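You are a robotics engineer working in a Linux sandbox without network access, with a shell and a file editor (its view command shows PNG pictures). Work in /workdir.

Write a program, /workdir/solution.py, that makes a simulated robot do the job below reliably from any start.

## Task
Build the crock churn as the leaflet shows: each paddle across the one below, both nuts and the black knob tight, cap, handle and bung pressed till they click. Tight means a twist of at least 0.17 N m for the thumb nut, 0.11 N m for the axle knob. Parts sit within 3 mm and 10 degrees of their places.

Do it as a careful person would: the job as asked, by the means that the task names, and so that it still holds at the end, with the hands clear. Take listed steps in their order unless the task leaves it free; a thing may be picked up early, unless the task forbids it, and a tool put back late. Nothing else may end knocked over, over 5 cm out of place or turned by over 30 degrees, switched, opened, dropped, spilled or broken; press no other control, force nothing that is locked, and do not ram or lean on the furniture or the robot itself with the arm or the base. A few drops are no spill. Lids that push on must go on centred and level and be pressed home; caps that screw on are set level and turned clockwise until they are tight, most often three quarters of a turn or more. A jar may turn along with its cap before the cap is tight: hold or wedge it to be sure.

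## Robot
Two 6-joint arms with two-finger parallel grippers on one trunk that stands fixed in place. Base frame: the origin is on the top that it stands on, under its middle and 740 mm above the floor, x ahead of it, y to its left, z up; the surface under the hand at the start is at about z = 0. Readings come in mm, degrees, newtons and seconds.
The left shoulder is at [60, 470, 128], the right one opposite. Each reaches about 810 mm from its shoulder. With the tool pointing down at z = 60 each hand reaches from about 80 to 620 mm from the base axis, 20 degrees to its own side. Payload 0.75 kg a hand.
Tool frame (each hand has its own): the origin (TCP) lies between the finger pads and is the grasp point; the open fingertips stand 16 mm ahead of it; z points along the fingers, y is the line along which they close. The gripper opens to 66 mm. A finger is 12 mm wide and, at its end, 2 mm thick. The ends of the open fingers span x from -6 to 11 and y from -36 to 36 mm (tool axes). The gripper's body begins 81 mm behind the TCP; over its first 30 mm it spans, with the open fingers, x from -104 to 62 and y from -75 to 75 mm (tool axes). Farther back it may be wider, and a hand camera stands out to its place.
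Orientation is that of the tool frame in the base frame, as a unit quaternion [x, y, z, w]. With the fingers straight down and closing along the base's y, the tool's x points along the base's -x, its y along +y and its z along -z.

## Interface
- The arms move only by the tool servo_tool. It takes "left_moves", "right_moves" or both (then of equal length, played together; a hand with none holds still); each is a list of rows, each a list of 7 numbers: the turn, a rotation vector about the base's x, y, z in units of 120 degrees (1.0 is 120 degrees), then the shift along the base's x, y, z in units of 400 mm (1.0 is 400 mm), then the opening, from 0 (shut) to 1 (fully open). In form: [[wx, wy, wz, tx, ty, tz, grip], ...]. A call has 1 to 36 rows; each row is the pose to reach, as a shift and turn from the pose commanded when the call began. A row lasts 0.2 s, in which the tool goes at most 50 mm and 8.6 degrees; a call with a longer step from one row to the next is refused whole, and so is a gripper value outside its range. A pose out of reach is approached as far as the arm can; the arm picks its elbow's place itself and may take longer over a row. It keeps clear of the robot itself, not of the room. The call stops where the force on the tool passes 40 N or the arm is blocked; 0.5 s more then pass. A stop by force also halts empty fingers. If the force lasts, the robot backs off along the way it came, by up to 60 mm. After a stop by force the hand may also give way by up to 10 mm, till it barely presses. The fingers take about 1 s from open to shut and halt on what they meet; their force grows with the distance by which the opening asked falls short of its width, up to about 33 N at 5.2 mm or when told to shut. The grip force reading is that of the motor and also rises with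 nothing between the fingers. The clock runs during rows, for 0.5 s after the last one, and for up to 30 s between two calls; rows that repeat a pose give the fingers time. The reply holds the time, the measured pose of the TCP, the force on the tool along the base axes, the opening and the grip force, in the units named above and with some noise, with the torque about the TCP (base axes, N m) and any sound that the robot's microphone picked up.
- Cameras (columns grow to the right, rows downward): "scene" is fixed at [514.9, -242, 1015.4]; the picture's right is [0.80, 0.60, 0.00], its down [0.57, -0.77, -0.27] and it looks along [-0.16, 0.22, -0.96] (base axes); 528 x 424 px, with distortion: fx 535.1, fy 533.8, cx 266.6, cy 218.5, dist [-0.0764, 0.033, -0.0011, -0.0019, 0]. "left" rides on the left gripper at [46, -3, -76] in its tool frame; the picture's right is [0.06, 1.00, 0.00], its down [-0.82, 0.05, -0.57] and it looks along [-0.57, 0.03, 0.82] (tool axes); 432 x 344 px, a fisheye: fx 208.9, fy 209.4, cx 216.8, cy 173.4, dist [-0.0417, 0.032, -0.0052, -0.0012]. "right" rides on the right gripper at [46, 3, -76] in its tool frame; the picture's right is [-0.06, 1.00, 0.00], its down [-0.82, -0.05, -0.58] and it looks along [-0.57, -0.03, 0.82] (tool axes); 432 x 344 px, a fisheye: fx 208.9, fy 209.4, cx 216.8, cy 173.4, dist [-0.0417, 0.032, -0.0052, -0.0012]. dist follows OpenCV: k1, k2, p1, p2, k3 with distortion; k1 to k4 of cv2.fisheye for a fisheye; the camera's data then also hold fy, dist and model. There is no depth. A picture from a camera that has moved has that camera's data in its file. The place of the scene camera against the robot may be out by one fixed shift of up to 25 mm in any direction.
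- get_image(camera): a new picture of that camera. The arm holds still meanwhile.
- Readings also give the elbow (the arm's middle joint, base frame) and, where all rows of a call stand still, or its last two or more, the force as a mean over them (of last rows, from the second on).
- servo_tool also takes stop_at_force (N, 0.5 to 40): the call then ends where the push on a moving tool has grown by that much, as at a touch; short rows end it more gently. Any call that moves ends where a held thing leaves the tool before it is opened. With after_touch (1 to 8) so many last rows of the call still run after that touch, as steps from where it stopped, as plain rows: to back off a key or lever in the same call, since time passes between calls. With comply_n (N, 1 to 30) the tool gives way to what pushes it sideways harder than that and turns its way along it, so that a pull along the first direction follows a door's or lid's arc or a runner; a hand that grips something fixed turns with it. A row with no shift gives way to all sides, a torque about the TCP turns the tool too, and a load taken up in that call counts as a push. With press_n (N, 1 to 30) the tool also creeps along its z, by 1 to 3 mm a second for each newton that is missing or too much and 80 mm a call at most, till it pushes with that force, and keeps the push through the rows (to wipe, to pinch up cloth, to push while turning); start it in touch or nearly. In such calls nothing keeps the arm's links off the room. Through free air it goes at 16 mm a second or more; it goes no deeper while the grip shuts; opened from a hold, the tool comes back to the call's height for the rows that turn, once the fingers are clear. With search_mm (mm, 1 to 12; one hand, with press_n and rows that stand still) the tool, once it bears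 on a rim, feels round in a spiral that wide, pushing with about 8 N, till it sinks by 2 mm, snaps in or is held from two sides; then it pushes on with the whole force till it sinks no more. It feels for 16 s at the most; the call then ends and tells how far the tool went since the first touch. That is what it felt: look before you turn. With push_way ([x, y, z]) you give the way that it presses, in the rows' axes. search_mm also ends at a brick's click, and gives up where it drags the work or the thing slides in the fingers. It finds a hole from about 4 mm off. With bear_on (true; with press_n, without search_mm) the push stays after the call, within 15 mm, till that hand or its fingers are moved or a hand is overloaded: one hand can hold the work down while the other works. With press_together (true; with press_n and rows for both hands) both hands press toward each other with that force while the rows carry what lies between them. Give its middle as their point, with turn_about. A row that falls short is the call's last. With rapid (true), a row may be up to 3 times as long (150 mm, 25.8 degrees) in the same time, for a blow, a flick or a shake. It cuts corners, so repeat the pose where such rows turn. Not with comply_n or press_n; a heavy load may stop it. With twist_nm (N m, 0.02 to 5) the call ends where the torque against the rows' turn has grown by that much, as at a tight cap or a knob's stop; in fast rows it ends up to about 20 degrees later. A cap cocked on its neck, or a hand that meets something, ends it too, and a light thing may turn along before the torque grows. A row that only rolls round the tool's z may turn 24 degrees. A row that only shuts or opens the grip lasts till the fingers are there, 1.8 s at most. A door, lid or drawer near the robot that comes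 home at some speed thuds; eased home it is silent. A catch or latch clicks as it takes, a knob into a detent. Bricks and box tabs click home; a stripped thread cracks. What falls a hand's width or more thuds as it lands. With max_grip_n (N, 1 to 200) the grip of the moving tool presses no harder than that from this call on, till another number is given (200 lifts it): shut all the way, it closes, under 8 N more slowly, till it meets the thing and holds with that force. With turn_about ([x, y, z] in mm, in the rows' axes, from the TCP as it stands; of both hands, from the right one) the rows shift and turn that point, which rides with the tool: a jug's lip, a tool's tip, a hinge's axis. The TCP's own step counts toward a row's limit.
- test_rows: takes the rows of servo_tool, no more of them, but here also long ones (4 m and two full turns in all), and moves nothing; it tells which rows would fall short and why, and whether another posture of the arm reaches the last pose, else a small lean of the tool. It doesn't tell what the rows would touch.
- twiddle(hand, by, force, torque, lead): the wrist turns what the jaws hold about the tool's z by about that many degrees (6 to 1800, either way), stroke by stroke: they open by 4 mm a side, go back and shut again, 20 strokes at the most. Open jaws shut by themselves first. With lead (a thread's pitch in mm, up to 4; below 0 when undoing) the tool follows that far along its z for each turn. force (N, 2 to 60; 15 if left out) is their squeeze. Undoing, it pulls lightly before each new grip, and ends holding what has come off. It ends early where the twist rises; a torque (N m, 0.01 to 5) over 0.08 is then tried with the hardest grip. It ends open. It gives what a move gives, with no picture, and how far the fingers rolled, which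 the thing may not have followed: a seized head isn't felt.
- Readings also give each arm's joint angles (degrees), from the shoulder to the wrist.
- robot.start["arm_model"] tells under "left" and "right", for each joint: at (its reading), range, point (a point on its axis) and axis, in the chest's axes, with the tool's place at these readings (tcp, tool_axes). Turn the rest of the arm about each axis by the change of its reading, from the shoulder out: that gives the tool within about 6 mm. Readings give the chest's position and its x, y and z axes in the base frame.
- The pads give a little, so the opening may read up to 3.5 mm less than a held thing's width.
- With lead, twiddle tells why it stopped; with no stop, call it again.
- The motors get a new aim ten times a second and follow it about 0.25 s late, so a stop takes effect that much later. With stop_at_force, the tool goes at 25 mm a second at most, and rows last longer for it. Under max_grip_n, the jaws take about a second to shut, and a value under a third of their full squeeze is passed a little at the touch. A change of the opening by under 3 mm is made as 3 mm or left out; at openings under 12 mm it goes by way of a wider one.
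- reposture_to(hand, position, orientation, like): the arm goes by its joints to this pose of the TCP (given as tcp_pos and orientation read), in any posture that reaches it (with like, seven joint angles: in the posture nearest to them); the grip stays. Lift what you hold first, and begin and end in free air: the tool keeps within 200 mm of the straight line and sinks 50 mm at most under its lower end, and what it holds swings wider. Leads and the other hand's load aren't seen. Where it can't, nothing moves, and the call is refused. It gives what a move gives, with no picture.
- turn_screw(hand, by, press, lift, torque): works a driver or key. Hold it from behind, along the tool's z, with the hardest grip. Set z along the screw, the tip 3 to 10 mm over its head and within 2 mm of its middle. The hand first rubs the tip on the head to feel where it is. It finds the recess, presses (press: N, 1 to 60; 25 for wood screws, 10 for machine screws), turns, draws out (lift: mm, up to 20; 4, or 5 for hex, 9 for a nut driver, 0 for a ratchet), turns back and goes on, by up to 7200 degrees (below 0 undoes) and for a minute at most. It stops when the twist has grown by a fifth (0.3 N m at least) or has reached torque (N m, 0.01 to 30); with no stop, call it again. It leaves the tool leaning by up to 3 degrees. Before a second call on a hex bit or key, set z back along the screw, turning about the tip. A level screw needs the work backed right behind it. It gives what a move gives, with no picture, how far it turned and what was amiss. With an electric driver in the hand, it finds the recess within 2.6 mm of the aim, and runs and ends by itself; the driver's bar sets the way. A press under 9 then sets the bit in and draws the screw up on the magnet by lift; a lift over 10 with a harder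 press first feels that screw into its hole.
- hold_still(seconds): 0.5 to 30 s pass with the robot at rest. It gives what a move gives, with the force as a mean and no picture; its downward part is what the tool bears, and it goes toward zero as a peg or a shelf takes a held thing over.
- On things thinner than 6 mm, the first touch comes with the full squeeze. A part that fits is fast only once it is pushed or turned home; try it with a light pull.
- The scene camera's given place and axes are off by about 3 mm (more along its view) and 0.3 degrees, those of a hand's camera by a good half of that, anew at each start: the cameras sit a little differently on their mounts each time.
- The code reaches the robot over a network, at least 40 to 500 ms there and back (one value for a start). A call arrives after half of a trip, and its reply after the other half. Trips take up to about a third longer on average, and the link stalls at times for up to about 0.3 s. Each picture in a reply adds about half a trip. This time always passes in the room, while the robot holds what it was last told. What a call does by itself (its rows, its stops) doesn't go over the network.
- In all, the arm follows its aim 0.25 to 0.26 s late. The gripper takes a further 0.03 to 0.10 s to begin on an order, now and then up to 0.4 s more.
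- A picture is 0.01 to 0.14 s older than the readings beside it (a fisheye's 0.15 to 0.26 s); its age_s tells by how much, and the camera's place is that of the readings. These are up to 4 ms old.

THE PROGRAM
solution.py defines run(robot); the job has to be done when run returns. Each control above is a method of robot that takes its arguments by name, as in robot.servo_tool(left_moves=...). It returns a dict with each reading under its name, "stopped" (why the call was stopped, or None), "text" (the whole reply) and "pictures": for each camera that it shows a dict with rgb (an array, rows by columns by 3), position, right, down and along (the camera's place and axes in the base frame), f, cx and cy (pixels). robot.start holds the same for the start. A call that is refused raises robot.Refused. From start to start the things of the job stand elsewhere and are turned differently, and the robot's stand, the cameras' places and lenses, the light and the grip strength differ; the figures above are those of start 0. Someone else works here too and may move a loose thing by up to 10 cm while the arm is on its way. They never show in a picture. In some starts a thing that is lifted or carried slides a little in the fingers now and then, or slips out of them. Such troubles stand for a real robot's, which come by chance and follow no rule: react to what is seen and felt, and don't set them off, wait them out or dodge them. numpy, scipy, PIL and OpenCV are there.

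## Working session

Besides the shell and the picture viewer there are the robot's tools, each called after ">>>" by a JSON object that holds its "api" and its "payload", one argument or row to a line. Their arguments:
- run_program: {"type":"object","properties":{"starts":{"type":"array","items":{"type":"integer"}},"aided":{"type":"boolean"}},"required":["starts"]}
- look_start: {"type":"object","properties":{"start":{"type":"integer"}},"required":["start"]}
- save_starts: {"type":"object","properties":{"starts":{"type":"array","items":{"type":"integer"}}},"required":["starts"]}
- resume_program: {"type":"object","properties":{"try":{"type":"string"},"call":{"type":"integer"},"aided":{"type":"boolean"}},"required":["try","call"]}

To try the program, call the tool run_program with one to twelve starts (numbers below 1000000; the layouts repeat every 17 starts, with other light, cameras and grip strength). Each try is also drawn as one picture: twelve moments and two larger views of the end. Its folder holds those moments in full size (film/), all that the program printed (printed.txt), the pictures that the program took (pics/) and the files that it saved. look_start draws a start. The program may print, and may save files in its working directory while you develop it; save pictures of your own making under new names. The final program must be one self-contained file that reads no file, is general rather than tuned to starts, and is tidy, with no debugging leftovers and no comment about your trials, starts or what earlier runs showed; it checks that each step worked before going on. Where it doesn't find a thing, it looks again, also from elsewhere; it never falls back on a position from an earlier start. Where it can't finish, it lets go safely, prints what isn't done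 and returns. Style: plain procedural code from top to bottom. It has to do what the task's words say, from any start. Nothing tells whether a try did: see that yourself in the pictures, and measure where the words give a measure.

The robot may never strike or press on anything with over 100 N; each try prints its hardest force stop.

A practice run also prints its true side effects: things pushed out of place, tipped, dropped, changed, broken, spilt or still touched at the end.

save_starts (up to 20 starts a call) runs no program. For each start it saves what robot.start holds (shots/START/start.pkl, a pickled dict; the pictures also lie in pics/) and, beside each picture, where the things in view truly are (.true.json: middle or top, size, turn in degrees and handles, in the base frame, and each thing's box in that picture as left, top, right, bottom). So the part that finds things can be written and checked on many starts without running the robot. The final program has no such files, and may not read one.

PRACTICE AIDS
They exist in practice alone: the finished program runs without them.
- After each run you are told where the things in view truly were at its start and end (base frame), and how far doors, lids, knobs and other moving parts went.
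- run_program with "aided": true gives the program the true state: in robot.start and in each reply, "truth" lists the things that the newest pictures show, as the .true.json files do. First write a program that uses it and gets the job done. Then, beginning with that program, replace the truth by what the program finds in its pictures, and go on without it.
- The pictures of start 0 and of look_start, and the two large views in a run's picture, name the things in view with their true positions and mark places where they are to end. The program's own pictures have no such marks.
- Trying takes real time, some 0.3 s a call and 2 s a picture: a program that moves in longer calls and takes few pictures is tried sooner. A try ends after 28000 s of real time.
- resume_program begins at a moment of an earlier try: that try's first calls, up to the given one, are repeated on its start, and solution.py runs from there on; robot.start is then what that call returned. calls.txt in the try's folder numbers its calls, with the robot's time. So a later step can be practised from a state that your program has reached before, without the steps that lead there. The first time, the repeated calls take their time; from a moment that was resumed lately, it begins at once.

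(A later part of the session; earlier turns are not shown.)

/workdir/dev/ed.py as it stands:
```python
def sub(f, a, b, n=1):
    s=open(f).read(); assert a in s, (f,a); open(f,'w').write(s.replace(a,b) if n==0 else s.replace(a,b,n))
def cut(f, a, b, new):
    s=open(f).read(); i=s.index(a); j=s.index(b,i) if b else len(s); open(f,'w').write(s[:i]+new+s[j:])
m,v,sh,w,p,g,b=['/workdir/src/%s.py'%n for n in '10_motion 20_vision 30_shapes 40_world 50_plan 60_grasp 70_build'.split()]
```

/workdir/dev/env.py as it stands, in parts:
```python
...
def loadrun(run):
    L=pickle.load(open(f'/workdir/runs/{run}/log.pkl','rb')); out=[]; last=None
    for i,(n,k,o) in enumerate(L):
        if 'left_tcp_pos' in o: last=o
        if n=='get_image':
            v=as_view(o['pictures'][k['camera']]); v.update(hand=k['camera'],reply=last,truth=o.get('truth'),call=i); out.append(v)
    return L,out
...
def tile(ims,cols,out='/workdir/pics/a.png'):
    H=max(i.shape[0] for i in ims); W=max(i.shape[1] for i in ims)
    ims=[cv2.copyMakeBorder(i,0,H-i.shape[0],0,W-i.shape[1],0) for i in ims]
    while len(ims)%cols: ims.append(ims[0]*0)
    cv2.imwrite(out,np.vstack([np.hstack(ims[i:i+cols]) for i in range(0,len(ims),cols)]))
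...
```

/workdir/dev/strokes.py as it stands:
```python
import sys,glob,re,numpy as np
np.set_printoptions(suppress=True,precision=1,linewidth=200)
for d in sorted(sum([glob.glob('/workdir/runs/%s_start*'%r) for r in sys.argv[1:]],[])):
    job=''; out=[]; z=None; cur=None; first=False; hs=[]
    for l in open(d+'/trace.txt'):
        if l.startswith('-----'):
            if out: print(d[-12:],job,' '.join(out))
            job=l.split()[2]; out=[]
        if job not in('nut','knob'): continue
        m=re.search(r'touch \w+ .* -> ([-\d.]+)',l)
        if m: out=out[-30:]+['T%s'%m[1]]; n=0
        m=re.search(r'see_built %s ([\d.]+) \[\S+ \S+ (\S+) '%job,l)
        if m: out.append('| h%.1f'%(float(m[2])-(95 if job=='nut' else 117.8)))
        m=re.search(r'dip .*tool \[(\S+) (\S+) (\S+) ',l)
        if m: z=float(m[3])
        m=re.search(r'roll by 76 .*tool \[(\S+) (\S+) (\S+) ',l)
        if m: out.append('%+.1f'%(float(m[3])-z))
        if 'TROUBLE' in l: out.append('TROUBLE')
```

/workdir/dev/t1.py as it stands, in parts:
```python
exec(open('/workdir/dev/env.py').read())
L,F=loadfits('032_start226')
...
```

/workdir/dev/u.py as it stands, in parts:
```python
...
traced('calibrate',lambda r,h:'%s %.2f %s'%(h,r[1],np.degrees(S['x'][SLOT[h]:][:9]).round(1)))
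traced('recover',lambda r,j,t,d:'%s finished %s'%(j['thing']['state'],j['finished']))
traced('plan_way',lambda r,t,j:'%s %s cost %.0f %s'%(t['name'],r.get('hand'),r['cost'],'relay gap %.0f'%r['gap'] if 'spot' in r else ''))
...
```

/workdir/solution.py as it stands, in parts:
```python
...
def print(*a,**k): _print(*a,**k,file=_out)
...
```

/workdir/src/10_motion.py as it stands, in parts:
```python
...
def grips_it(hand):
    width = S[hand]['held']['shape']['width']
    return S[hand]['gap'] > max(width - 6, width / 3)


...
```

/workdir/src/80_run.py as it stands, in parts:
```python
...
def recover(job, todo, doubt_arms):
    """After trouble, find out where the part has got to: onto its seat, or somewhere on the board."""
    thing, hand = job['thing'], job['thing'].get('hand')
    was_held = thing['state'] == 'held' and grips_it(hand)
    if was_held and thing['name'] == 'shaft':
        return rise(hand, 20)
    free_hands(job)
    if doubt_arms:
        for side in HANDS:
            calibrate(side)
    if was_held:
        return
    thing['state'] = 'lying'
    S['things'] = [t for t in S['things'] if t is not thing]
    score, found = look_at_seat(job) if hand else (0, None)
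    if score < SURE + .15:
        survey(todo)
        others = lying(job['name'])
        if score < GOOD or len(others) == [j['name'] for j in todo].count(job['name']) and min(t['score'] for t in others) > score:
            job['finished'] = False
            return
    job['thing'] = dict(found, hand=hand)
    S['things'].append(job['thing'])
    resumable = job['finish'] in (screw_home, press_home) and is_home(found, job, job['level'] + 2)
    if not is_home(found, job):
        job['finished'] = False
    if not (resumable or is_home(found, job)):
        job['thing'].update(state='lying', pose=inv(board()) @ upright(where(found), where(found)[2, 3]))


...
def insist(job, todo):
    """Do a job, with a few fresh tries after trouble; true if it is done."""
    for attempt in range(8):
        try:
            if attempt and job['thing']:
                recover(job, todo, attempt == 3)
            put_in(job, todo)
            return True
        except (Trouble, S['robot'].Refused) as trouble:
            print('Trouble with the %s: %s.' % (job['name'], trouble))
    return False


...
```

```bash
cd /workdir; cat > /tmp/e.py <<'E'
exec(open('/workdir/dev/ed.py').read())
r='/workdir/src/80_run.py'
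sub(r,"""    thing, hand = job['thing'], job['thing'].get('hand')
    was_held = thing['state'] == 'held' and grips_it(hand)
""","""    thing = job['thing'] or {}
    hand = thing.get('hand')
    was_held = thing.get('state') == 'held' and grips_it(hand)
""")
sub(r,"""    if was_held:
        return
    thing['state']""","""    if was_held or not thing:
        return
    thing['state']""")
sub(r,"if attempt and job['thing']:","if attempt:")
sub('/workdir/dev/u.py',"'%s finished %s'%(j['thing']['state'],j['finished'])","'%s finished %s'%((j['thing'] or {}).get('state'),j['finished'])")
E
python /tmp/e.py; ./mk u; grep -n "CHECKPOINT" runs/032_start226/trace.txt | tail -3;  grep -n "CHECKPOINT" runs/032_start228/trace.txt | tail -3
```

```text
715:== CHECKPOINT pinion call 611 t 1270.8
784:== CHECKPOINT cap call 670 t 1396.1
863:== CHECKPOINT wheel call 745 t 1556.3
183:== CHECKPOINT paddle call 152 t 301.5
233:== CHECKPOINT paddle call 190 t 368.8
264:== CHECKPOINT plate call 211 t 403.0
```

```bash
cd /workdir; diff -r dev/src_old7 src | grep -c '^[<>]'; sed -i 's/LEFT=0/LEFT=6/' dev/u.py; ./mk u; tail -3 solution.py
```

```text
30
    pickle.dump(d,open('/workdir/ck/%s.pkl'%key(S['reply']),'wb')); print('== CHECKPOINT',tag,'call',n,'t',now())
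CK=True; LEFT=6
traced('find_stud',lambda r,j:'%s'%part('crock')['pose'][:2,3])
```

>>> {"api": "resume_program", "payload": {
  "try": "032_start228",
  "call": 190
}}

```text
start 228: the program ran to its end; ended at 890 s after 401 calls; force stops 0; side effects: none; picture: runs/033_start228/film.png
truly, at the start (base frame, mm): churn crock middle [320.0, -62.0, 62.0], turned 135.0 degrees; dasher shaft middle [181.0, 4.0, 64.0], turned 135.0 degrees; churn paddle middle [597.0, -215.0, 17.0], turned 135.0 degrees; churn paddle middle [508.0, -128.0, 17.0], turned 135.0 degrees; churn paddle middle [640.0, -171.0, 17.0], turned 135.0 degrees; churn paddle middle [551.0, -83.0, 17.0], turned 135.0 degrees; gear plate middle [470.0, -252.0, 42.0], turned 135.0 degrees; brass pinion middle [265.0, 90.0, 16.0], turned 135.0 degrees; crank wheel middle [106.0, 106.0, 21.0], turned 135.0 degrees; thumb nut middle [314.0, 140.0, 16.0], turned 135.0 degrees; thumb nut middle [270.0, 183.0, 16.0], turned 135.0 degrees; shaft cap middle [221.0, 133.0, 17.0], turned 135.0 degrees; axle knob middle [225.0, 227.0, 16.0], turned 135.0 degrees; crank handle middle [183.0, 269.0, 35.0], turned 135.0 degrees; cork bung middle [155.0, 198.0, 21.0], turned 135.0 degrees; crock churn board middle [348.0, -33.0, 13.0], turned 135.0 degrees
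truly, at the end (base frame, mm): churn crock middle [321.0, -68.0, 62.0], turned 130.0 degrees; dasher shaft middle [321.0, -69.0, 72.0], turned 133.0 degrees; gear plate middle [321.0, -67.0, 115.0], turned 130.0 degrees; brass pinion middle [265.0, 90.0, 16.0], turned 135.0 degrees; crank wheel middle [106.0, 106.0, 21.0], turned 135.0 degrees; thumb nut middle [365.0, -122.0, 111.0], turned 49.0 degrees; thumb nut middle [276.0, -14.0, 111.0], turned 131.0 degrees; shaft cap middle [221.0, 133.0, 17.0], turned 135.0 degrees; axle knob middle [225.0, 227.0, 16.0], turned 135.0 degrees; crank handle middle [183.0, 269.0, 35.0], turned 135.0 degrees; cork bung middle [155.0, 198.0, 21.0], turned 135.0 degrees; crock churn leaflet middle [163.0, -219.0, 133.0], turned 135.0 degrees
```

```bash
cd /workdir; ./show 033_start228 360 520 180 | head -90; python dev/strokes.py 033 | cut -c1-200; grep -c TROUBLE runs/033_start228/trace.txt
```

```text
 368.8 #0 plan_way plate right cost 35 
 370.7 #1 travel right miss [0.6 1.7 2.4]
 370.7 #2 see_landmark 0.77 [314.5 -60.6 135.4   7.7]
 374.1 #3 travel right miss [ 1.1  0.  -1.2]
 374.1 #4 see_lying plate True 0.74 [-240.7 28.6 12.0 | tilt 0.0 0.0 yaw 0.1]
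 377.5 #6 dip h 14.4 at 14.0 err -0.50 -0.15 -> tool [-243.4 -12.5 54.1 | tilt -0.5 -1.7 yaw 45.1] Fz 1 
 377.5 #6 settle askew [ 0.1 -0.  -0. ]
 377.5 #7 see_lying plate True 0.69 [-240.9 29.6 12.0 | tilt 0.0 0.0 yaw -0.2]
 377.5 #7 settle askew [-0.2 -0.1  0. ]
 379.7 #8 dip h 0.0 at 2.8 err 0.75 0.11 -> tool [-242.4 -9.3 42.8 | tilt -0.1 -0.1 yaw 45.0] Fz 1 
 381.2 #9 dip h 0.0 at 0.4 err -0.02 0.33 -> tool [-242.7 -9.6 40.4 | tilt -0.1 -0.1 yaw 44.6] Fz 2 
 382.4 #10 set_jaws 0.0 -> 24.8 
 384.3 #11 go right miss [ 1.1  1.2 -6.2] F [3.3, 2.6, -3.7] [-239.7 31.3 35.9 | tilt -0.4 -0.8 yaw -0.1] 
 384.3 #12 see_held plate 0.73 [ 29.28 -26.15  27.76] rot [ 0.4  0.2 44.9] gap 24.8
 388.1 #13 travel right miss [-2.2 -1.   0.4]
 388.1 #14 see_held plate 0.74 [ 29.26 -26.28  27.83] rot [ 0.3  0.3 44.9] gap 24.8
 391.9 #16 dip h 20.0 at 18.1 err 0.41 -0.10 -> [0.3 0.1 122.6 | tilt -0.5 2.2 yaw -0.0] Fz -4 
 391.9 #16 settle askew [ 0.1  0.1 -0. ]
 391.9 #17 see_held plate 0.73 [ 29.31 -26.32  27.8 ] rot [ 0.2  0.4 44.9] gap 24.8
 391.9 #17 settle askew [ 0.2  0.3 -0. ]
 395.2 #18 dip h -7.0 at -0.1 err -1.37 1.34 -> [-0.0 -1.8 104.4 | tilt -0.0 0.4 yaw -0.1] Fz -3 
 395.2 #18 touch plate 0 0 -> 19.9 (entry 20.0)
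 397.8 #19 dip h 22.0 at 18.2 err -2.31 1.86 -> [-0.3 -3.1 122.7 | tilt -0.2 2.9 yaw -0.1] Fz -0 
 397.8 #20 see_held plate 0.67 [ 30.27 -26.31  26.09] rot [ 3.5  0.1 45.1] gap 24.8
 403.0 #22 dip h 20.0 at 15.9 err 0.58 0.31 -> [0.7 -0.1 120.4 | tilt -1.1 1.3 yaw -0.1] Fz -5 
 403.0 #22 settle askew [-0.  -0.7  0. ]
 406.2 #23 dip h -7.0 at -6.6 err -0.04 0.44 -> [0.2 -0.1 97.9 | tilt -0.2 -1.1 yaw 0.1] Fz -5 
 406.2 #23 touch plate 0 0 -> 13.4 (entry 20.0)
 408.4 #24 go right miss [ 0.5 -0.4  3.2] F [-1.8, -5.7, 0.0] [0.6 -0.5 84.7 | tilt -0.4 -1.1 yaw 0.3] 
 409.4 #25 set_jaws 34.0 -> 33.8 
 411.7 #26 go right miss [0.6 0.8 4. ] F [-4.8, -9.3, -3.5]  
 414.2 #27 travel right miss [0.5 1.8 3.9]
 414.2 #28 see_landmark 0.00 [314.7 -60.3 135.5   7.7]
 414.2 #28 see_built plate 0.76 [1.3 -0.7 84.9 | tilt -0.1 -0.5 yaw 0.1]
 414.2 #28 see_landmark 0.75 [314.8 -58.6 135.6   7.8]
 414.2 #28 see_built shaft 0.54 [-0.0 0.0 8.0 | tilt -0.8 0.3 yaw 3.4]
 414.2 #28 check plate None TRUTH 
----- 6 nut
 416.7 #29 travel right miss [-0.3 -1.1  0.3]
 416.7 #30 see_landmark 0.76 [315.2 -58.6 135.5   7.9]
 416.7 #30 find_stud [-0.84  0.85]
 416.7 #30 plan_way nut left cost 57 relay gap 46
 423.8 #32 travel right miss [-1.7  1.3  5.1]
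 428.1 #34 travel left miss [ 1.1 -1.9  0.2]
 428.1 #35 see_lying nut True 0.88 [144.6 -139.3 0.0 | tilt 0.0 0.0 yaw -135.5]
 432.1 #37 dip h 15.0 at 16.1 err -0.07 -0.64 -> tool [138.8 -137.6 34.2 | tilt -2.5 0.6 yaw -15.3] Fz -0 
 432.1 #37 settle askew [-0.   0.3 -0. ]
 432.1 #38 see_lying nut True 0.78 [144.7 -139.0 0.0 | tilt 0.0 0.0 yaw -135.5]
 432.1 #38 settle askew [-0.1  0.3 -0. ]
 434.4 #39 dip h 0.0 at 1.8 err 0.53 0.49 -> tool [142.3 -138.8 19.8 | tilt -0.6 0.0 yaw -15.5] Fz 0 
 435.6 #40 set_jaws 0.0 -> 23.0 
 437.6 #41 go left miss [-1.4 -0.9 -1.9] F [3.0, -3.1, -3.3] [143.5 -140.0 26.4 | tilt -0.7 0.2 yaw -135.5] 
 437.6 #42 see_held nut 0.75 [ 2.53  0.08 19.89] rot [  0.5   0.2 120. ] gap 23.0
 441.3 #43 travel left miss [ 0.9  2.7 -1.3]
 441.3 #44 see_held nut 0.70 [ 2.38  0.04 20.02] rot [ -0.4   0.1 120. ] gap 23.0
 443.2 #45 go left miss [-0.  -1.3 -0.7] F [1.3, -0.1, 0.5] [200.4 58.3 3.3 | tilt 0.0 0.1 yaw -150.1] 
 445.1 #46 go left miss [-1.9  0.2  4. ] F [0.9, 2.7, 4.8] [198.4 59.9 0.9 | tilt 0.4 -0.2 yaw -150.4] 
 446.1 #47 set_jaws 38.5 -> 38.9 
 448.3 #48 go left miss [ 0.3 -0.6  0.4] F [0.7, 0.8, -2.0]  
 448.3 #48 plan_way nut right cost 35 
 453.9 #50 travel left miss [-3.4 -0.6  2.3]
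 460.5 #52 travel right miss [-1.3 -0.9 -5.8]
 460.5 #53 see_lying nut True 0.80 [195.8 61.4 0.0 | tilt 0.0 0.0 yaw -150.3]
 464.5 #55 dip h 15.0 at 15.8 err 1.60 -0.16 -> tool [198.1 58.3 33.9 | tilt 1.0 -1.3 yaw 134.8] Fz 0 
 464.5 #55 settle askew [ 0.1  0.4 -0. ]
 464.5 #56 see_lying nut True 0.76 [195.6 61.3 0.0 | tilt 0.0 0.0 yaw -150.1]
 464.5 #56 settle askew [ 0.1  0.3 -0. ]
 466.8 #57 dip h 0.0 at 0.4 err -0.92 -0.46 -> tool [197.7 58.6 18.5 | tilt 0.4 -0.5 yaw 134.6] Fz 1 
 468.0 #58 set_jaws 0.0 -> 23.2 
 470.0 #59 go right miss [-0.7 -0.2 -1.7] F [1.2, 3.7, -2.8] [194.1 61.9 27.9 | tilt 0.4 -0.5 yaw -149.9] 
 470.0 #60 see_held nut 0.75 [ 2.43 -0.08 20.74] rot [  0.3  -0.2 -75.3] gap 23.2
 474.1 #61 travel right miss [-0.1 -1.1 -1.6]
 474.1 #62 see_held nut 0.80 [ 2.39 -0.12 20.56] rot [  0.   -0.4 -75.3] gap 23.2
 474.1 #62 see_landmark 0.70 [315.5 -58.5 135.9   8.1]
 477.5 #64 dip h 8.0 at 5.9 err -0.03 -0.46 -> [-71.3 0.7 109.9 | tilt 0.1 0.7 yaw 165.0] Fz 2 
 477.5 #64 settle askew [0. 0. 0.]
 477.5 #65 see_held nut 0.73 [ 2.57 -0.13 20.35] rot [  0.3  -0.6 -75.3] gap 23.2
 477.5 #65 see_landmark 0.76 [315.7 -58.9 135.6   8.7]
 477.5 #65 settle askew [-0.3 -0.3 -0. ]
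 480.0 #66 dip h -7.0 at -2.3 err 0.04 -0.63 -> [-71.5 1.0 101.7 | tilt 0.3 -0.6 yaw 165.0] Fz 5 
 480.0 #66 touch nut 0 0 -> 6.7 (entry 9.0)
 481.0 #67 set_jaws 37.5 -> 37.3 
 482.6 #68 dip h 5.0 at 4.3 err 0.82 -0.02 -> tool [-71.5 -0.9 125.9 | tilt 0.3 -0.1 yaw 89.6] Fz -2 
 484.1 #69 roll by -81 roll -73.0 Tz -0.14 gap 37.3 gf 0.0 tool [-71.6 -0.4 124.2 | tilt 0.3 0.0 yaw 170.1] 
 485.4 #70 roll by -81 roll -154.2 Tz -0.09 gap 37.3 gf 0.0 tool [-71.6 3.0 124.4 | tilt 0.3 0.2 yaw -108.7] 
 485.4 #71 see_landmark 0.73 [312.9 -61.8 138.2   8.7]
 485.4 #71 see_built nut 0.81 [-71.2 0.9 101.9 | tilt -0.1 -0.8 yaw -0.0]
 487.6 #72 dip h 14.2 at 15.6 err 0.93 0.87 -> tool [-71.5 2.6 130.6 | tilt 0.3 -0.4 yaw -111.2] Fz -0 
 489.6 #73 dip h 0.0 at 0.2 err 0.68 0.72 -> tool [-71.2 2.6 115.3 | tilt 0.4 1.4 yaw -111.2] Fz 2 
 491.1 #74 set_jaws 0.0 -> 24.1 
033_start228 nut T6.7 | h6.9 -0.2 -0.6 -1.0 -1.6 | h5.7 +0.1 -0.1 +0.0 | h5.7 | h4.3 -0.3 -0.8 -0.9 -1.2 | h2.9 -0.1 -0.3 -0.1 -0.5 | h2.1 -0.1 -0.3 -0.4 -0.7 | h2.0 -0.4 -0.8 -0.6 -1.3 | h0.1 | h1.3
0
```

```bash
cd /workdir; sed -i 's/LEFT=6/LEFT=0/' dev/u.py; ./mk u; tail -2 solution.py; df -h /workdir | tail -1; python -c "print([(n,n%17) for n in range(235,252)])"
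```

```text
CK=True; LEFT=0
traced('find_stud',lambda r,j:'%s'%part('crock')['pose'][:2,3])
/dev/vda        252G   11G   71G  14% /
[(235, 14), (236, 15), (237, 16), (238, 0), (239, 1), (240, 2), (241, 3), (242, 4), (243, 5), (244, 6), (245, 7), (246, 8), (247, 9), (248, 10), (249, 11), (250, 12), (251, 13)]
```

>>> {"api": "run_program", "payload": {
  "starts": [235,236,237,238,239,240,241,242,243,244,245,246]
}}

```text
start 235: the program ran to its end; ended at 1838 s after 1035 calls; force stops 0; side effects: none; picture: runs/034_start235/film.png
truly, at the start (base frame, mm): churn crock middle [322.0, -60.0, 62.0], turned 135.0 degrees; dasher shaft middle [184.0, 7.0, 64.0], turned 135.0 degrees; churn paddle middle [598.0, -216.0, 17.0], turned 135.0 degrees; churn paddle middle [509.0, -127.0, 17.0], turned 135.0 degrees; churn paddle middle [641.0, -172.0, 17.0], turned 135.0 degrees; churn paddle middle [553.0, -83.0, 17.0], turned 135.0 degrees; gear plate middle [470.0, -251.0, 42.0], turned 135.0 degrees; brass pinion middle [269.0, 92.0, 16.0], turned 135.0 degrees; crank wheel middle [110.0, 110.0, 21.0], turned 135.0 degrees; thumb nut middle [318.0, 141.0, 16.0], turned 135.0 degrees; thumb nut middle [274.0, 185.0, 16.0], turned 135.0 degrees; shaft cap middle [225.0, 136.0, 17.0], turned 135.0 degrees; axle knob middle [230.0, 230.0, 16.0], turned 135.0 degrees; crank handle middle [187.0, 272.0, 35.0], turned 135.0 degrees; cork bung middle [159.0, 202.0, 21.0], turned 135.0 degrees; crock churn leaflet middle [163.0, -219.0, 133.0], turned 135.0 degrees
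truly, at the end (base frame, mm): churn crock middle [319.0, -63.0, 62.0], turned 129.0 degrees; gear plate middle [320.0, -64.0, 115.0], turned 130.0 degrees; brass pinion middle [319.0, -63.0, 111.0], turned -46.0 degrees; crank wheel middle [285.0, -92.0, 116.0], turned 129.0 degrees; thumb nut middle [364.0, -117.0, 111.0], turned 50.0 degrees; thumb nut middle [275.0, -9.0, 111.0], turned 39.0 degrees; shaft cap middle [319.0, -63.0, 125.0], turned 88.0 degrees; axle knob middle [285.0, -93.0, 134.0], turned 77.0 degrees; crank handle middle [267.0, -107.0, 138.0], turned 84.0 degrees; cork bung middle [348.0, -40.0, 119.0], turned 115.0 degrees; crock churn leaflet middle [163.0, -219.0, 133.0], turned 135.0 degrees

start 236: the program ran to its end; ended at 2007 s after 1105 calls; force stops 0; side effects: none; picture: runs/034_start236/film.png
truly, at the start (base frame, mm): churn crock middle [322.0, -60.0, 62.0], turned 135.0 degrees; dasher shaft middle [184.0, 7.0, 64.0], turned 135.0 degrees; churn paddle middle [598.0, -216.0, 17.0], turned 135.0 degrees; churn paddle middle [509.0, -127.0, 17.0], turned 135.0 degrees; churn paddle middle [641.0, -172.0, 17.0], turned 135.0 degrees; churn paddle middle [553.0, -83.0, 17.0], turned 135.0 degrees; gear plate middle [470.0, -251.0, 42.0], turned 135.0 degrees; brass pinion middle [269.0, 92.0, 16.0], turned 135.0 degrees; crank wheel middle [110.0, 110.0, 21.0], turned 135.0 degrees; thumb nut middle [318.0, 141.0, 16.0], turned 135.0 degrees; thumb nut middle [274.0, 185.0, 16.0], turned 135.0 degrees; shaft cap middle [225.0, 136.0, 17.0], turned 135.0 degrees; axle knob middle [230.0, 230.0, 16.0], turned 135.0 degrees; crank handle middle [187.0, 272.0, 35.0], turned 135.0 degrees; cork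 bung middle [159.0, 202.0, 21.0], turned 135.0 degrees; crock churn leaflet middle [163.0, -219.0, 133.0], turned 135.0 degrees
truly, at the end (base frame, mm): churn crock middle [316.0, -65.0, 62.0], turned 129.0 degrees; gear plate middle [317.0, -65.0, 115.0], turned 129.0 degrees; brass pinion middle [318.0, -63.0, 111.0], turned 131.0 degrees; crank wheel middle [281.0, -93.0, 116.0], turned 128.0 degrees; thumb nut middle [361.0, -120.0, 111.0], turned 54.0 degrees; thumb nut middle [272.0, -11.0, 111.0], turned 130.0 degrees; shaft cap middle [318.0, -63.0, 125.0], turned 101.0 degrees; axle knob middle [281.0, -94.0, 134.0], turned 110.0 degrees; crank handle middle [263.0, -108.0, 138.0], turned 83.0 degrees; cork bung middle [345.0, -42.0, 120.0], turned 114.0 degrees; crock churn leaflet middle [163.0, -219.0, 133.0], turned 135.0 degrees

start 237: the program ran to its end; ended at 1938 s after 972 calls; force stops 0; side effects: none; picture: runs/034_start237/film.png
truly, at the start (base frame, mm): churn crock middle [322.0, -60.0, 62.0], turned 135.0 degrees; dasher shaft middle [184.0, 7.0, 64.0], turned 135.0 degrees; churn paddle middle [598.0, -216.0, 17.0], turned 135.0 degrees; churn paddle middle [509.0, -127.0, 17.0], turned 135.0 degrees; churn paddle middle [641.0, -172.0, 17.0], turned 135.0 degrees; churn paddle middle [553.0, -83.0, 17.0], turned 135.0 degrees; gear plate middle [470.0, -251.0, 42.0], turned 135.0 degrees; brass pinion middle [269.0, 92.0, 16.0], turned 135.0 degrees; crank wheel middle [110.0, 110.0, 21.0], turned 135.0 degrees; thumb nut middle [318.0, 141.0, 16.0], turned 135.0 degrees; thumb nut middle [274.0, 185.0, 16.0], turned 135.0 degrees; shaft cap middle [225.0, 136.0, 17.0], turned 135.0 degrees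; axle knob middle [230.0, 230.0, 16.0], turned 135.0 degrees; crank handle middle [187.0, 272.0, 35.0], turned 135.0 degrees; cork bung middle [159.0, 202.0, 21.0], turned 135.0 degrees; crock churn leaflet middle [169.0, -236.0, 133.0], turned 135.0 degrees
truly, at the end (base frame, mm): churn crock middle [323.0, -63.0, 62.0], turned 131.0 degrees; gear plate middle [324.0, -64.0, 115.0], turned 131.0 degrees; brass pinion middle [323.0, -63.0, 111.0], turned 134.0 degrees; crank wheel middle [290.0, -93.0, 116.0], turned 131.0 degrees; thumb nut middle [369.0, -116.0, 111.0], turned 53.0 degrees; thumb nut middle [278.0, -10.0, 111.0], turned 124.0 degrees; shaft cap middle [323.0, -63.0, 125.0], turned 104.0 degrees; axle knob middle [289.0, -94.0, 134.0], turned 114.0 degrees; crank handle middle [272.0, -109.0, 138.0], turned 80.0 degrees; cork bung middle [352.0, -40.0, 118.0], turned 116.0 degrees; crock churn leaflet middle [169.0, -236.0, 133.0], turned 135.0 degrees

start 238: the program ran to its end; ended at 1557 s after 916 calls; force stops 0; side effects: none; picture: runs/034_start238/film.png
truly, at the start (base frame, mm): churn crock middle [290.0, 31.0, 62.0], turned 46.0 degrees; dasher shaft middle [355.0, 170.0, 64.0], turned 46.0 degrees; churn paddle middle [139.0, -247.0, 17.0], turned 46.0 degrees; churn paddle middle [226.0, -158.0, 17.0], turned 46.0 degrees; churn paddle middle [183.0, -290.0, 17.0], turned 46.0 degrees; churn paddle middle [270.0, -201.0, 17.0], turned 46.0 degrees; gear plate middle [101.0, -121.0, 42.0], turned 46.0 degrees; brass pinion middle [441.0, 86.0, 16.0], turned 46.0 degrees; crank wheel middle [456.0, 246.0, 21.0], turned 46.0 degrees; thumb nut middle [491.0, 38.0, 16.0], turned 46.0 degrees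; thumb nut middle [535.0, 82.0, 16.0], turned 46.0 degrees; shaft cap middle [484.0, 131.0, 17.0], turned 46.0 degrees; axle knob middle [578.0, 127.0, 16.0], turned 46.0 degrees; crank handle middle [620.0, 171.0, 35.0], turned 46.0 degrees; cork bung middle [549.0, 198.0, 21.0], turned 46.0 degrees; crock churn leaflet middle [169.0, 226.0, 133.0], turned 45.0 degrees
truly, at the end (base frame, mm): churn crock middle [284.0, 29.0, 62.0], turned 42.0 degrees; gear plate middle [283.0, 29.0, 115.0], turned 42.0 degrees; brass pinion middle [284.0, 29.0, 111.0], turned 42.0 degrees; crank wheel middle [252.0, 63.0, 116.0], turned 43.0 degrees; thumb nut middle [232.0, -18.0, 111.0], turned 10.0 degrees; thumb nut middle [336.0, 76.0, 111.0], turned 17.0 degrees; shaft cap middle [284.0, 29.0, 125.0], turned 31.0 degrees; axle knob middle [252.0, 63.0, 134.0], turned 8.0 degrees; crank handle middle [236.0, 80.0, 138.0], turned 24.0 degrees; cork bung middle [308.0, 1.0, 119.0], turned 13.0 degrees; crock churn leaflet middle [169.0, 226.0, 133.0], turned 45.0 degrees

start 239: the program ran to its end; ended at 1779 s after 903 calls; force stops 0; side effects: none; picture: runs/034_start239/film.png
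truly, at the start (base frame, mm): churn crock middle [322.0, -60.0, 62.0], turned 135.0 degrees; dasher shaft middle [184.0, 7.0, 64.0], turned 135.0 degrees; churn paddle middle [598.0, -216.0, 17.0], turned 135.0 degrees; churn paddle middle [509.0, -127.0, 17.0], turned 135.0 degrees; churn paddle middle [641.0, -172.0, 17.0], turned 135.0 degrees; churn paddle middle [553.0, -83.0, 17.0], turned 135.0 degrees; gear plate middle [470.0, -251.0, 42.0], turned 135.0 degrees; brass pinion middle [269.0, 92.0, 16.0], turned 135.0 degrees; crank wheel middle [110.0, 110.0, 21.0], turned 135.0 degrees; thumb nut middle [318.0, 141.0, 16.0], turned 135.0 degrees; thumb nut middle [274.0, 185.0, 16.0], turned 135.0 degrees; shaft cap middle [225.0, 136.0, 17.0], turned 135.0 degrees; axle knob middle [230.0, 230.0, 16.0], turned 135.0 degrees; crank handle middle [187.0, 272.0, 35.0], turned 135.0 degrees; cork bung middle [159.0, 202.0, 21.0], turned 135.0 degrees; crock churn leaflet middle [162.0, -227.0, 133.0], turned 136.0 degrees
truly, at the end (base frame, mm): churn crock middle [321.0, -63.0, 62.0], turned 132.0 degrees; dasher shaft middle [321.0, -63.0, 72.0], turned 134.0 degrees; gear plate middle [321.0, -63.0, 115.0], turned 133.0 degrees; brass pinion middle [265.0, -4.0, 16.0], turned 138.0 degrees; crank wheel middle [110.0, 110.0, 21.0], turned 135.0 degrees; thumb nut middle [367.0, -115.0, 111.0], turned 56.0 degrees; thumb nut middle [274.0, -11.0, 111.0], turned 109.0 degrees; shaft cap middle [225.0, 136.0, 17.0], turned 135.0 degrees; axle knob middle [230.0, 230.0, 16.0], turned 135.0 degrees; crank handle middle [187.0, 272.0, 35.0], turned 135.0 degrees; cork bung middle [159.0, 202.0, 21.0], turned 135.0 degrees; crock churn leaflet middle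 [162.0, -227.0, 133.0], turned 136.0 degrees

start 240: the program ran to its end; ended at 1630 s after 987 calls; force stops 0; side effects: none; picture: runs/034_start240/film.png
truly, at the start (base frame, mm): churn crock middle [319.0, -62.0, 62.0], turned 134.0 degrees; dasher shaft middle [182.0, 7.0, 64.0], turned 134.0 degrees; churn paddle middle [593.0, -221.0, 17.0], turned 134.0 degrees; churn paddle middle [506.0, -132.0, 17.0], turned 134.0 degrees; churn paddle middle [637.0, -178.0, 17.0], turned 134.0 degrees; churn paddle middle [550.0, -89.0, 17.0], turned 134.0 degrees; gear plate middle [465.0, -255.0, 42.0], turned 134.0 degrees; brass pinion middle [268.0, 91.0, 16.0], turned 134.0 degrees; crank wheel middle [110.0, 111.0, 21.0], turned 134.0 degrees; thumb nut middle [319.0, 140.0, 16.0], turned 134.0 degrees; thumb nut middle [275.0, 184.0, 16.0], turned 134.0 degrees; shaft cap middle [225.0, 135.0, 17.0], turned 134.0 degrees; axle knob middle [232.0, 229.0, 16.0], turned 134.0 degrees; crank handle middle [190.0, 272.0, 35.0], turned 134.0 degrees; cork bung middle [160.0, 202.0, 21.0], turned 134.0 degrees; crock churn leaflet middle [172.0, -234.0, 133.0], turned 135.0 degrees
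truly, at the end (base frame, mm): churn crock middle [319.0, -64.0, 62.0], turned 128.0 degrees; gear plate middle [319.0, -64.0, 115.0], turned 128.0 degrees; brass pinion middle [319.0, -63.0, 111.0], turned 129.0 degrees; crank wheel middle [283.0, -92.0, 116.0], turned 128.0 degrees; thumb nut middle [362.0, -119.0, 111.0], turned 51.0 degrees; thumb nut middle [276.0, -8.0, 111.0], turned 100.0 degrees; shaft cap middle [319.0, -64.0, 125.0], turned 85.0 degrees; axle knob middle [283.0, -92.0, 134.0], turned 106.0 degrees; crank handle middle [265.0, -106.0, 138.0], turned 84.0 degrees; cork bung middle [348.0, -41.0, 119.0], turned 96.0 degrees; crock churn leaflet middle [172.0, -234.0, 133.0], turned 135.0 degrees

start 241: the program ran to its end; ended at 1711 s after 1059 calls; force stops 1, the hardest at 40 N; side effects: none; picture: runs/034_start241/film.png
truly, at the start (base frame, mm): churn crock middle [314.0, -57.0, 62.0], turned 134.0 degrees; dasher shaft middle [177.0, 12.0, 64.0], turned 134.0 degrees; churn paddle middle [589.0, -215.0, 17.0], turned 134.0 degrees; churn paddle middle [501.0, -126.0, 17.0], turned 134.0 degrees; churn paddle middle [633.0, -172.0, 17.0], turned 134.0 degrees; churn paddle middle [545.0, -82.0, 17.0], turned 134.0 degrees; gear plate middle [461.0, -249.0, 42.0], turned 134.0 degrees; brass pinion middle [263.0, 96.0, 16.0], turned 134.0 degrees; crank wheel middle [104.0, 115.0, 21.0], turned 134.0 degrees; thumb nut middle [313.0, 145.0, 16.0], turned 134.0 degrees; thumb nut middle [269.0, 189.0, 16.0], turned 134.0 degrees; shaft cap middle [219.0, 140.0, 17.0], turned 134.0 degrees; axle knob middle [225.0, 234.0, 16.0], turned 134.0 degrees; crank handle middle [183.0, 277.0, 35.0], turned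 134.0 degrees; cork bung middle [154.0, 206.0, 21.0], turned 134.0 degrees; crock churn leaflet middle [163.0, -219.0, 133.0], turned 135.0 degrees
truly, at the end (base frame, mm): churn crock middle [312.0, -61.0, 62.0], turned 126.0 degrees; gear plate middle [312.0, -61.0, 115.0], turned 127.0 degrees; brass pinion middle [311.0, -61.0, 111.0], turned 128.0 degrees; crank wheel middle [276.0, -88.0, 116.0], turned 127.0 degrees; thumb nut middle [353.0, -117.0, 111.0], turned 47.0 degrees; thumb nut middle [271.0, -4.0, 111.0], turned 131.0 degrees; shaft cap middle [312.0, -61.0, 125.0], turned 100.0 degrees; axle knob middle [276.0, -88.0, 134.0], turned 92.0 degrees; crank handle middle [257.0, -103.0, 138.0], turned 127.0 degrees; cork bung middle [342.0, -39.0, 119.0], turned -52.0 degrees; crock churn leaflet middle [163.0, -219.0, 133.0], turned 135.0 degrees

start 242: the program ran to its end; ended at 1829 s after 1091 calls; force stops 0; side effects: none; picture: runs/034_start242/film.png
truly, at the start (base frame, mm): churn crock middle [322.0, -60.0, 62.0], turned 135.0 degrees; dasher shaft middle [184.0, 7.0, 64.0], turned 135.0 degrees; churn paddle middle [598.0, -216.0, 17.0], turned 135.0 degrees; churn paddle middle [509.0, -127.0, 17.0], turned 135.0 degrees; churn paddle middle [641.0, -172.0, 17.0], turned 135.0 degrees; churn paddle middle [553.0, -83.0, 17.0], turned 135.0 degrees; gear plate middle [470.0, -251.0, 42.0], turned 135.0 degrees; brass pinion middle [269.0, 92.0, 16.0], turned 135.0 degrees; crank wheel middle [110.0, 110.0, 21.0], turned 135.0 degrees; thumb nut middle [318.0, 141.0, 16.0], turned 135.0 degrees; thumb nut middle [274.0, 185.0, 16.0], turned 135.0 degrees; shaft cap middle [225.0, 136.0, 17.0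], turned 135.0 degrees; axle knob middle [230.0, 230.0, 16.0], turned 135.0 degrees; crank handle middle [187.0, 272.0, 35.0], turned 135.0 degrees; cork bung middle [159.0, 202.0, 21.0], turned 135.0 degrees; crock churn leaflet middle [169.0, -238.0, 133.0], turned 131.0 degrees
truly, at the end (base frame, mm): churn crock middle [321.0, -61.0, 62.0], turned 135.0 degrees; gear plate middle [321.0, -62.0, 115.0], turned 136.0 degrees; brass pinion middle [320.0, -62.0, 111.0], turned 137.0 degrees; crank wheel middle [289.0, -95.0, 116.0], turned 136.0 degrees; thumb nut middle [370.0, -110.0, 111.0], turned 105.0 degrees; thumb nut middle [271.0, -12.0, 111.0], turned 140.0 degrees; shaft cap middle [321.0, -61.0, 125.0], turned 76.0 degrees; axle knob middle [289.0, -95.0, 134.0], turned 146.0 degrees; crank handle middle [273.0, -111.0, 138.0], turned 122.0 degrees; cork bung middle [347.0, -36.0, 119.0], turned 150.0 degrees; crock churn leaflet middle [169.0, -238.0, 133.0], turned 131.0 degrees

start 243: the program ran to its end; ended at 1610 s after 1011 calls; force stops 0; side effects: none; picture: runs/034_start243/film.png
truly, at the start (base frame, mm): churn crock middle [322.0, -60.0, 62.0], turned 135.0 degrees; dasher shaft middle [184.0, 7.0, 64.0], turned 135.0 degrees; churn paddle middle [598.0, -216.0, 17.0], turned 135.0 degrees; churn paddle middle [509.0, -127.0, 17.0], turned 135.0 degrees; churn paddle middle [641.0, -172.0, 17.0], turned 135.0 degrees; churn paddle middle [553.0, -83.0, 17.0], turned 135.0 degrees; gear plate middle [470.0, -251.0, 42.0], turned 135.0 degrees; brass pinion middle [269.0, 92.0, 16.0], turned 135.0 degrees; crank wheel middle [110.0, 110.0, 21.0], turned 135.0 degrees; thumb nut middle [318.0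, 141.0, 16.0], turned 135.0 degrees; thumb nut middle [274.0, 185.0, 16.0], turned 135.0 degrees; shaft cap middle [225.0, 136.0, 17.0], turned 135.0 degrees; axle knob middle [230.0, 230.0, 16.0], turned 135.0 degrees; crank handle middle [187.0, 272.0, 35.0], turned 135.0 degrees; cork bung middle [159.0, 202.0, 21.0], turned 135.0 degrees; crock churn leaflet middle [163.0, -219.0, 133.0], turned 135.0 degrees
truly, at the end (base frame, mm): churn crock middle [322.0, -64.0, 62.0], turned 131.0 degrees; gear plate middle [323.0, -65.0, 115.0], turned 132.0 degrees; brass pinion middle [322.0, -64.0, 111.0], turned 136.0 degrees; crank wheel middle [289.0, -95.0, 116.0], turned 133.0 degrees; thumb nut middle [369.0, -117.0, 111.0], turned 56.0 degrees; thumb nut middle [276.0, -11.0, 111.0], turned 135.0 degrees; shaft cap middle [322.0, -64.0, 125.0], turned 92.0 degrees; axle knob middle [289.0, -95.0, 134.0], turned 86.0 degrees; crank handle middle [272.0, -111.0, 138.0], turned 55.0 degrees; cork bung middle [350.0, -40.0, 118.0], turned 87.0 degrees; crock churn leaflet middle [163.0, -219.0, 133.0], turned 135.0 degrees

start 244: the program ran to its end; ended at 1855 s after 1039 calls; force stops 0; side effects: none; picture: runs/034_start244/film.png
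truly, at the start (base frame, mm): churn crock middle [322.0, -60.0, 62.0], turned 135.0 degrees; dasher shaft middle [184.0, 7.0, 64.0], turned 135.0 degrees; churn paddle middle [598.0, -216.0, 17.0], turned 135.0 degrees; churn paddle middle [509.0, -127.0, 17.0], turned 135.0 degrees; churn paddle middle [641.0, -172.0, 17.0], turned 135.0 degrees; churn paddle middle [553.0, -83.0, 17.0], turned 135.0 degrees; gear plate middle [470.0, -251.0, 42.0], turned 135.0 degrees; brass pinion middle [269.0, 92.0, 16.0], turned 135.0 degrees; crank wheel middle [110.0, 110.0, 21.0], turned 135.0 degrees; thumb nut middle [318.0, 141.0, 16.0], turned 135.0 degrees; thumb nut middle [274.0, 185.0, 16.0], turned 135.0 degrees; shaft cap middle [225.0, 136.0, 17.0], turned 135.0 degrees; axle knob middle [230.0, 230.0, 16.0], turned 135.0 degrees; crank handle middle [187.0, 272.0, 35.0], turned 135.0 degrees; cork bung middle [159.0, 202.0, 21.0], turned 135.0 degrees; crock churn leaflet middle [161.0, -228.0, 133.0], turned 133.0 degrees
truly, at the end (base frame, mm): churn crock middle [322.0, -62.0, 62.0], turned 134.0 degrees; gear plate middle [323.0, -62.0, 115.0], turned 134.0 degrees; brass pinion middle [322.0, -61.0, 111.0], turned 136.0 degrees; crank wheel middle [290.0, -93.0, 116.0], turned 133.0 degrees; thumb nut middle [371.0, -112.0, 111.0], turned 84.0 degrees; thumb nut middle [273.0, -12.0, 111.0], turned 136.0 degrees; shaft cap middle [322.0, -62.0, 125.0], turned 106.0 degrees; axle knob middle [290.0, -94.0, 134.0], turned 132.0 degrees; crank handle middle [273.0, -109.0, 138.0], turned 91.0 degrees; cork bung middle [349.0, -36.0, 119.0], turned 90.0 degrees; crock churn leaflet middle [161.0, -228.0, 133.0], turned 133.0 degrees

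start 245: the program ran to its end; ended at 1764 s after 1092 calls; force stops 0; side effects: none; picture: runs/034_start245/film.png
truly, at the start (base frame, mm): churn crock middle [320.0, -62.0, 62.0], turned 135.0 degrees; dasher shaft middle [181.0, 4.0, 64.0], turned 135.0 degrees; churn paddle middle [597.0, -215.0, 17.0], turned 135.0 degrees; churn paddle middle [508.0, -128.0, 17.0], turned 135.0 degrees; churn paddle middle [640.0, -171.0, 17.0], turned 135.0 degrees; churn paddle middle [551.0, -83.0, 17.0], turned 135.0 degrees; gear plate middle [470.0, -252.0, 42.0], turned 135.0 degrees; brass pinion middle [265.0, 90.0, 16.0], turned 135.0 degrees; crank wheel middle [106.0, 106.0, 21.0], turned 135.0 degrees; thumb nut middle [314.0, 140.0, 16.0], turned 135.0 degrees; thumb nut middle [270.0, 183.0, 16.0], turned 135.0 degrees; shaft cap middle [221.0, 133.0, 17.0], turned 135.0 degrees; axle knob middle [225.0, 227.0, 16.0], turned 135.0 degrees; crank handle middle [183.0, 269.0, 35.0], turned 135.0 degrees; cork bung middle [155.0, 198.0, 21.0], turned 135.0 degrees; crock churn leaflet middle [163.0, -219.0, 133.0], turned 135.0 degrees
truly, at the end (base frame, mm): churn crock middle [322.0, -66.0, 62.0], turned 134.0 degrees; gear plate middle [323.0, -66.0, 115.0], turned 135.0 degrees; brass pinion middle [322.0, -66.0, 111.0], turned 62.0 degrees; crank wheel middle [290.0, -98.0, 116.0], turned 135.0 degrees; thumb nut middle [371.0, -116.0, 111.0], turned 91.0 degrees; thumb nut middle [273.0, -15.0, 111.0], turned 120.0 degrees; shaft cap middle [322.0, -66.0, 125.0], turned 109.0 degrees; axle knob middle [290.0, -98.0, 134.0], turned 164.0 degrees; crank handle middle [274.0, -115.0, 138.0], turned 89.0 degrees; cork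 bung middle [349.0, -40.0, 119.0], turned 91.0 degrees; crock churn leaflet middle [163.0, -219.0, 133.0], turned 135.0 degrees

start 246: the program ran to its end; ended at 1611 s after 1091 calls; force stops 0; side effects: none; picture: runs/034_start246/film.png
truly, at the start (base frame, mm): churn crock middle [322.0, -60.0, 62.0], turned 135.0 degrees; dasher shaft middle [184.0, 7.0, 64.0], turned 135.0 degrees; churn paddle middle [598.0, -216.0, 17.0], turned 135.0 degrees; churn paddle middle [509.0, -127.0, 17.0], turned 135.0 degrees; churn paddle middle [641.0, -172.0, 17.0], turned 135.0 degrees; churn paddle middle [553.0, -83.0, 17.0], turned 135.0 degrees; gear plate middle [470.0, -251.0, 42.0], turned 135.0 degrees; brass pinion middle [269.0, 92.0, 16.0], turned 135.0 degrees; crank wheel middle [110.0, 110.0, 21.0], turned 135.0 degrees; thumb nut middle [318.0, 141.0, 16.0], turned 135.0 degrees; thumb nut middle [274.0, 185.0, 16.0], turned 135.0 degrees; shaft cap middle [225.0, 136.0, 17.0], turned 135.0 degrees; axle knob middle [230.0, 230.0, 16.0], turned 135.0 degrees; crank handle middle [187.0, 272.0, 35.0], turned 135.0 degrees; cork bung middle [159.0, 202.0, 21.0], turned 135.0 degrees; crock churn leaflet middle [182.0, -238.0, 133.0], turned 135.0 degrees
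truly, at the end (base frame, mm): churn crock middle [325.0, -68.0, 62.0], turned 131.0 degrees; gear plate middle [325.0, -67.0, 115.0], turned 131.0 degrees; brass pinion middle [325.0, -68.0, 111.0], turned 130.0 degrees; crank wheel middle [291.0, -96.0, 116.0], turned 131.0 degrees; thumb nut middle [371.0, -121.0, 111.0], turned 82.0 degrees; thumb nut middle [279.0, -15.0, 111.0], turned 135.0 degrees; shaft cap middle [325.0, -68.0, 125.0], turned 102.0 degrees; axle knob middle [290.0, -97.0, 134.0], turned 126.0 degrees; crank handle middle [273.0, -112.0, 138.0], turned 122.0 degrees; cork bung middle [352.0, -43.0, 120.0], turned 146.0 degrees; crock churn leaflet middle [182.0, -238.0, 133.0], turned 135.0 degrees
```

```bash
cd /workdir; ./sum 034 | cut -c1-520; for d in runs/034_start*; do echo $d $(tail -1 $d/trace.txt | cut -c1-80); done
```

```text
034_start235 t=1837: [7 @763] nut is not where it was @ 763.9 #399 put_in/fetch/take_up/find_again [
034_start236 t=2006: [0 @129] shaft slipped out of fingers @ 131.5 #49 put_in/fetch/take_up/go/follo; [8 @1155] pinion slipped out of fingers @ 1157.7 #628 put_in/fetch/take_up/go/fo
034_start237 t=1937: 
034_start238 t=1556: 
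034_start239 t=1778: [8 @1027] pinion is not where it was @ 1027.6 #582 put_in/fetch/take_up/find_aga; [8 @1118] pinion cannot be found @ 1118.9 #627 put_in []; [8 @1221] pinion cannot be found @ 1221.9 #671 put_in []; [8 @1343] pinion cannot be found @ 1343.3 #723 put_in []; [8 @1443] pinion cannot be found @ 1443.7 #767 put_in []; [8 @1547] pinion cannot be found @ 1547.7 #811 put_in []; [8 @1651] pinion cannot be found @ 1651.6 #855 put_in []; [8 @1757] pinion cannot be found @ 1757.0 #899 put_in []
034_start240 t=1629: [13 @1546] bung sits askew in fingers @ 1546.4 #938 put_in/engage/make_sure_it_fi
034_start241 t=1711: [13 @1615] bung does not click @ 1615.6 #1008 put_in/press_home ['stops so far: 1
034_start242 t=1828: [2 @277] paddle sits askew in fingers @ 277.0 #130 put_in/engage/sight/make_sur; [9 @1089] cap is not where it was @ 1089.5 #621 put_in/fetch/take_up/find_again 
034_start243 t=1609: 
034_start244 t=1854: [3 @298] paddle is not where it was @ 298.7 #132 put_in/fetch/take_up/find_agai
034_start245 t=1763: [1 @148] paddle is not where it was @ 148.8 #65 put_in/fetch/take_up/find_again; [8 @1094] pinion does not go on @ 1094.9 #643 put_in/engage []
034_start246 t=1611: 
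runs/034_start235 The churn is built.
runs/034_start236 The churn is built.
runs/034_start237 The churn is built.
runs/034_start238 The churn is built.
runs/034_start239 Not done: pinion, cap, wheel, knob, handle, bung.
runs/034_start240 The churn is built.
runs/034_start241 The churn is built.
runs/034_start242 The churn is built.
runs/034_start243 The churn is built.
runs/034_start244 The churn is built.
runs/034_start245 The churn is built.
runs/034_start246 The churn is built.
```

```bash
cd /workdir; ./show 034_start239 1010 1125 200 | cut -c1-230; cat > /tmp/a.py <<'E'
exec(open('/workdir/dev/env.py').read())
L,V=loadrun('034_start239')
vs=[v for v in V if 578<v['call']<612]
print([(v['call'],v['hand']) for v in vs])
ims=[]
for v in vs:
    im=v['rgb'][...,::-1].copy(); cv2.putText(im,str(v['call']),(3,14),0,.5,(0,255,255),1); ims.append(cv2.resize(im,(432,344)))
tile(ims[:12],4)
E
python /tmp/a.py
```

```text
1010.3 #570 dip h 0.0 at -0.0 err 0.13 -0.42 -> tool [71.7 -2.9 115.0 | tilt -0.2 -0.0 yaw 135.2] Fz -0 
1011.7 #571 set_jaws 0.0 -> 22.3 
1012.7 #572 roll by 11 roll -143.2 Tz 0.15 gap 22.3 gf 30.6 tool [72.1 -2.7 114.9 | tilt -0.1 -0.0 yaw 124.3] 
1013.6 #573 roll by 11 roll -132.4 Tz 0.11 gap 22.0 gf 30.8 tool [71.7 -3.0 114.9 | tilt -0.0 -0.2 yaw 113.5] 
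1014.6 #574 roll by 11 roll -121.3 Tz 0.17 gap 22.0 gf 30.3 tool [71.4 -3.1 114.9 | tilt 0.0 -0.1 yaw 102.5] 
1015.6 #575 roll by 11 roll -110.9 Tz 0.31 gap 22.0 gf 31.4 tool [71.1 -3.1 114.9 | tilt -0.1 -0.2 yaw 92.0] 
1016.5 #576 roll by 3 roll -107.7 Tz 0.39 gap 22.0 gf 30.5 tool [71.0 -2.9 114.9 | tilt -0.1 -0.3 yaw 88.8] 
1017.7 #577 set_jaws 37.5 -> 37.1 
1019.9 #578 go left miss [-0.4 -0.3  3.3] F [-5.8, 9.4, -3.8]  
1022.2 #579 travel left miss [ 1.3 -2.3  7.2]
1022.2 #580 see_landmark 0.72 [324.7 -60.9 132.7   7.8]
1022.2 #580 see_built nut 0.80 [70.7 -0.8 96.1 | tilt -0.3 0.5 yaw -0.0]
1022.2 #580 check nut None TRUTH 
----- 8 pinion
1022.2 #580 plan_way pinion left cost 64 relay gap 50
1027.6 #581 travel left miss [-0.3  2.1 -0.1]
1027.6 #582 see_lying pinion False 0.69 [151.2 -69.3 0.0 | tilt 0.0 0.0 yaw -177.2]
TROUBLE the pinion is not where it was @ 1027.6 #582 put_in/fetch/take_up/find_again []
Trouble with the pinion: the pinion is not where it was.
1029.0 #583 set_jaws 50.0 -> 50.0 
1031.5 #584 go left miss [ 1.7 -1.1 -0.6] F [-2.7, 3.7, -3.8]  
1036.4 #586 travel left miss [-4.9  0.2  1.2]
1036.4 #587 see_landmark 0.86 [324.4 -61.1 132.6   7.8]
1040.2 #588 travel right miss [-1.4 -1.5 -5.5]
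1042.8 #590 travel right miss [-0.4 -1.  -0.5]
1046.0 #592 travel right miss [1.8 0.8 1.8]
1048.7 #594 travel right miss [ 0.5  0.2 -2. ]
1052.0 #596 travel right miss [ 1.1  1.1 -0.4]
1058.1 #599 travel right miss [-3.5  0.4  3.2]
1062.8 #601 travel left miss [ 2.3 -2.2 -4.7]
1066.5 #603 travel left miss [ 0.8 -3.5  3.4]
1069.4 #605 travel left miss [-0.1  1.4  2.9]
1069.4 #606 survey cpu 89 wheel 0.75 [271, 35, 0, 3] knob 0.80 [278, -136, 0, -177] handle 0.73 [338, -133, 0, -178] cap 0.71 [212, -67, 0, -178] bung 0.63 [304, -64, 0, -133]
1069.4 #606 recover lying finished False
1086.2 #607 travel left miss [ 0.   0.2 -6.8]
1086.2 #608 see_landmark 0.86 [324.4 -61.1 132.6   7.8]
1090.0 #609 travel right miss [-0.6  0.6 -4.7]
1092.6 #611 travel right miss [ 1.6 -1.2 -0.2]
1095.8 #613 travel right miss [ 0.7 -1.7  0.4]
1098.5 #615 travel right miss [ 1.9 -0.4 -2.3]
1101.9 #617 travel right miss [ 0.9 -1.5  1. ]
1107.8 #620 travel right miss [-3.7  1.7  1.8]
1112.5 #622 travel left miss [-2.1 -2.6 -2.6]
1115.9 #624 travel left miss [ 2.  -0.9  6.8]
1118.9 #626 travel left miss [ 1.  -1.1  0.6]
1118.9 #627 survey cpu 104 wheel 0.75 [271, 35, 0, 3] knob 0.80 [278, -135, 0, -177] handle 0.72 [338, -133, 0, -178] cap 0.71 [212, -67, 0, -178] bung 0.60 [305, -64, 0, -133]
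TROUBLE the pinion cannot be found @ 1118.9 #627 put_in []
Trouble with the pinion: the pinion cannot be found.
[(580, 'left'), (582, 'left'), (587, 'scene'), (589, 'right'), (591, 'right'), (593, 'right'), (595, 'right'), (597, 'right'), (602, 'left'), (604, 'left'), (606, 'left'), (608, 'scene'), (610, 'right')]
```

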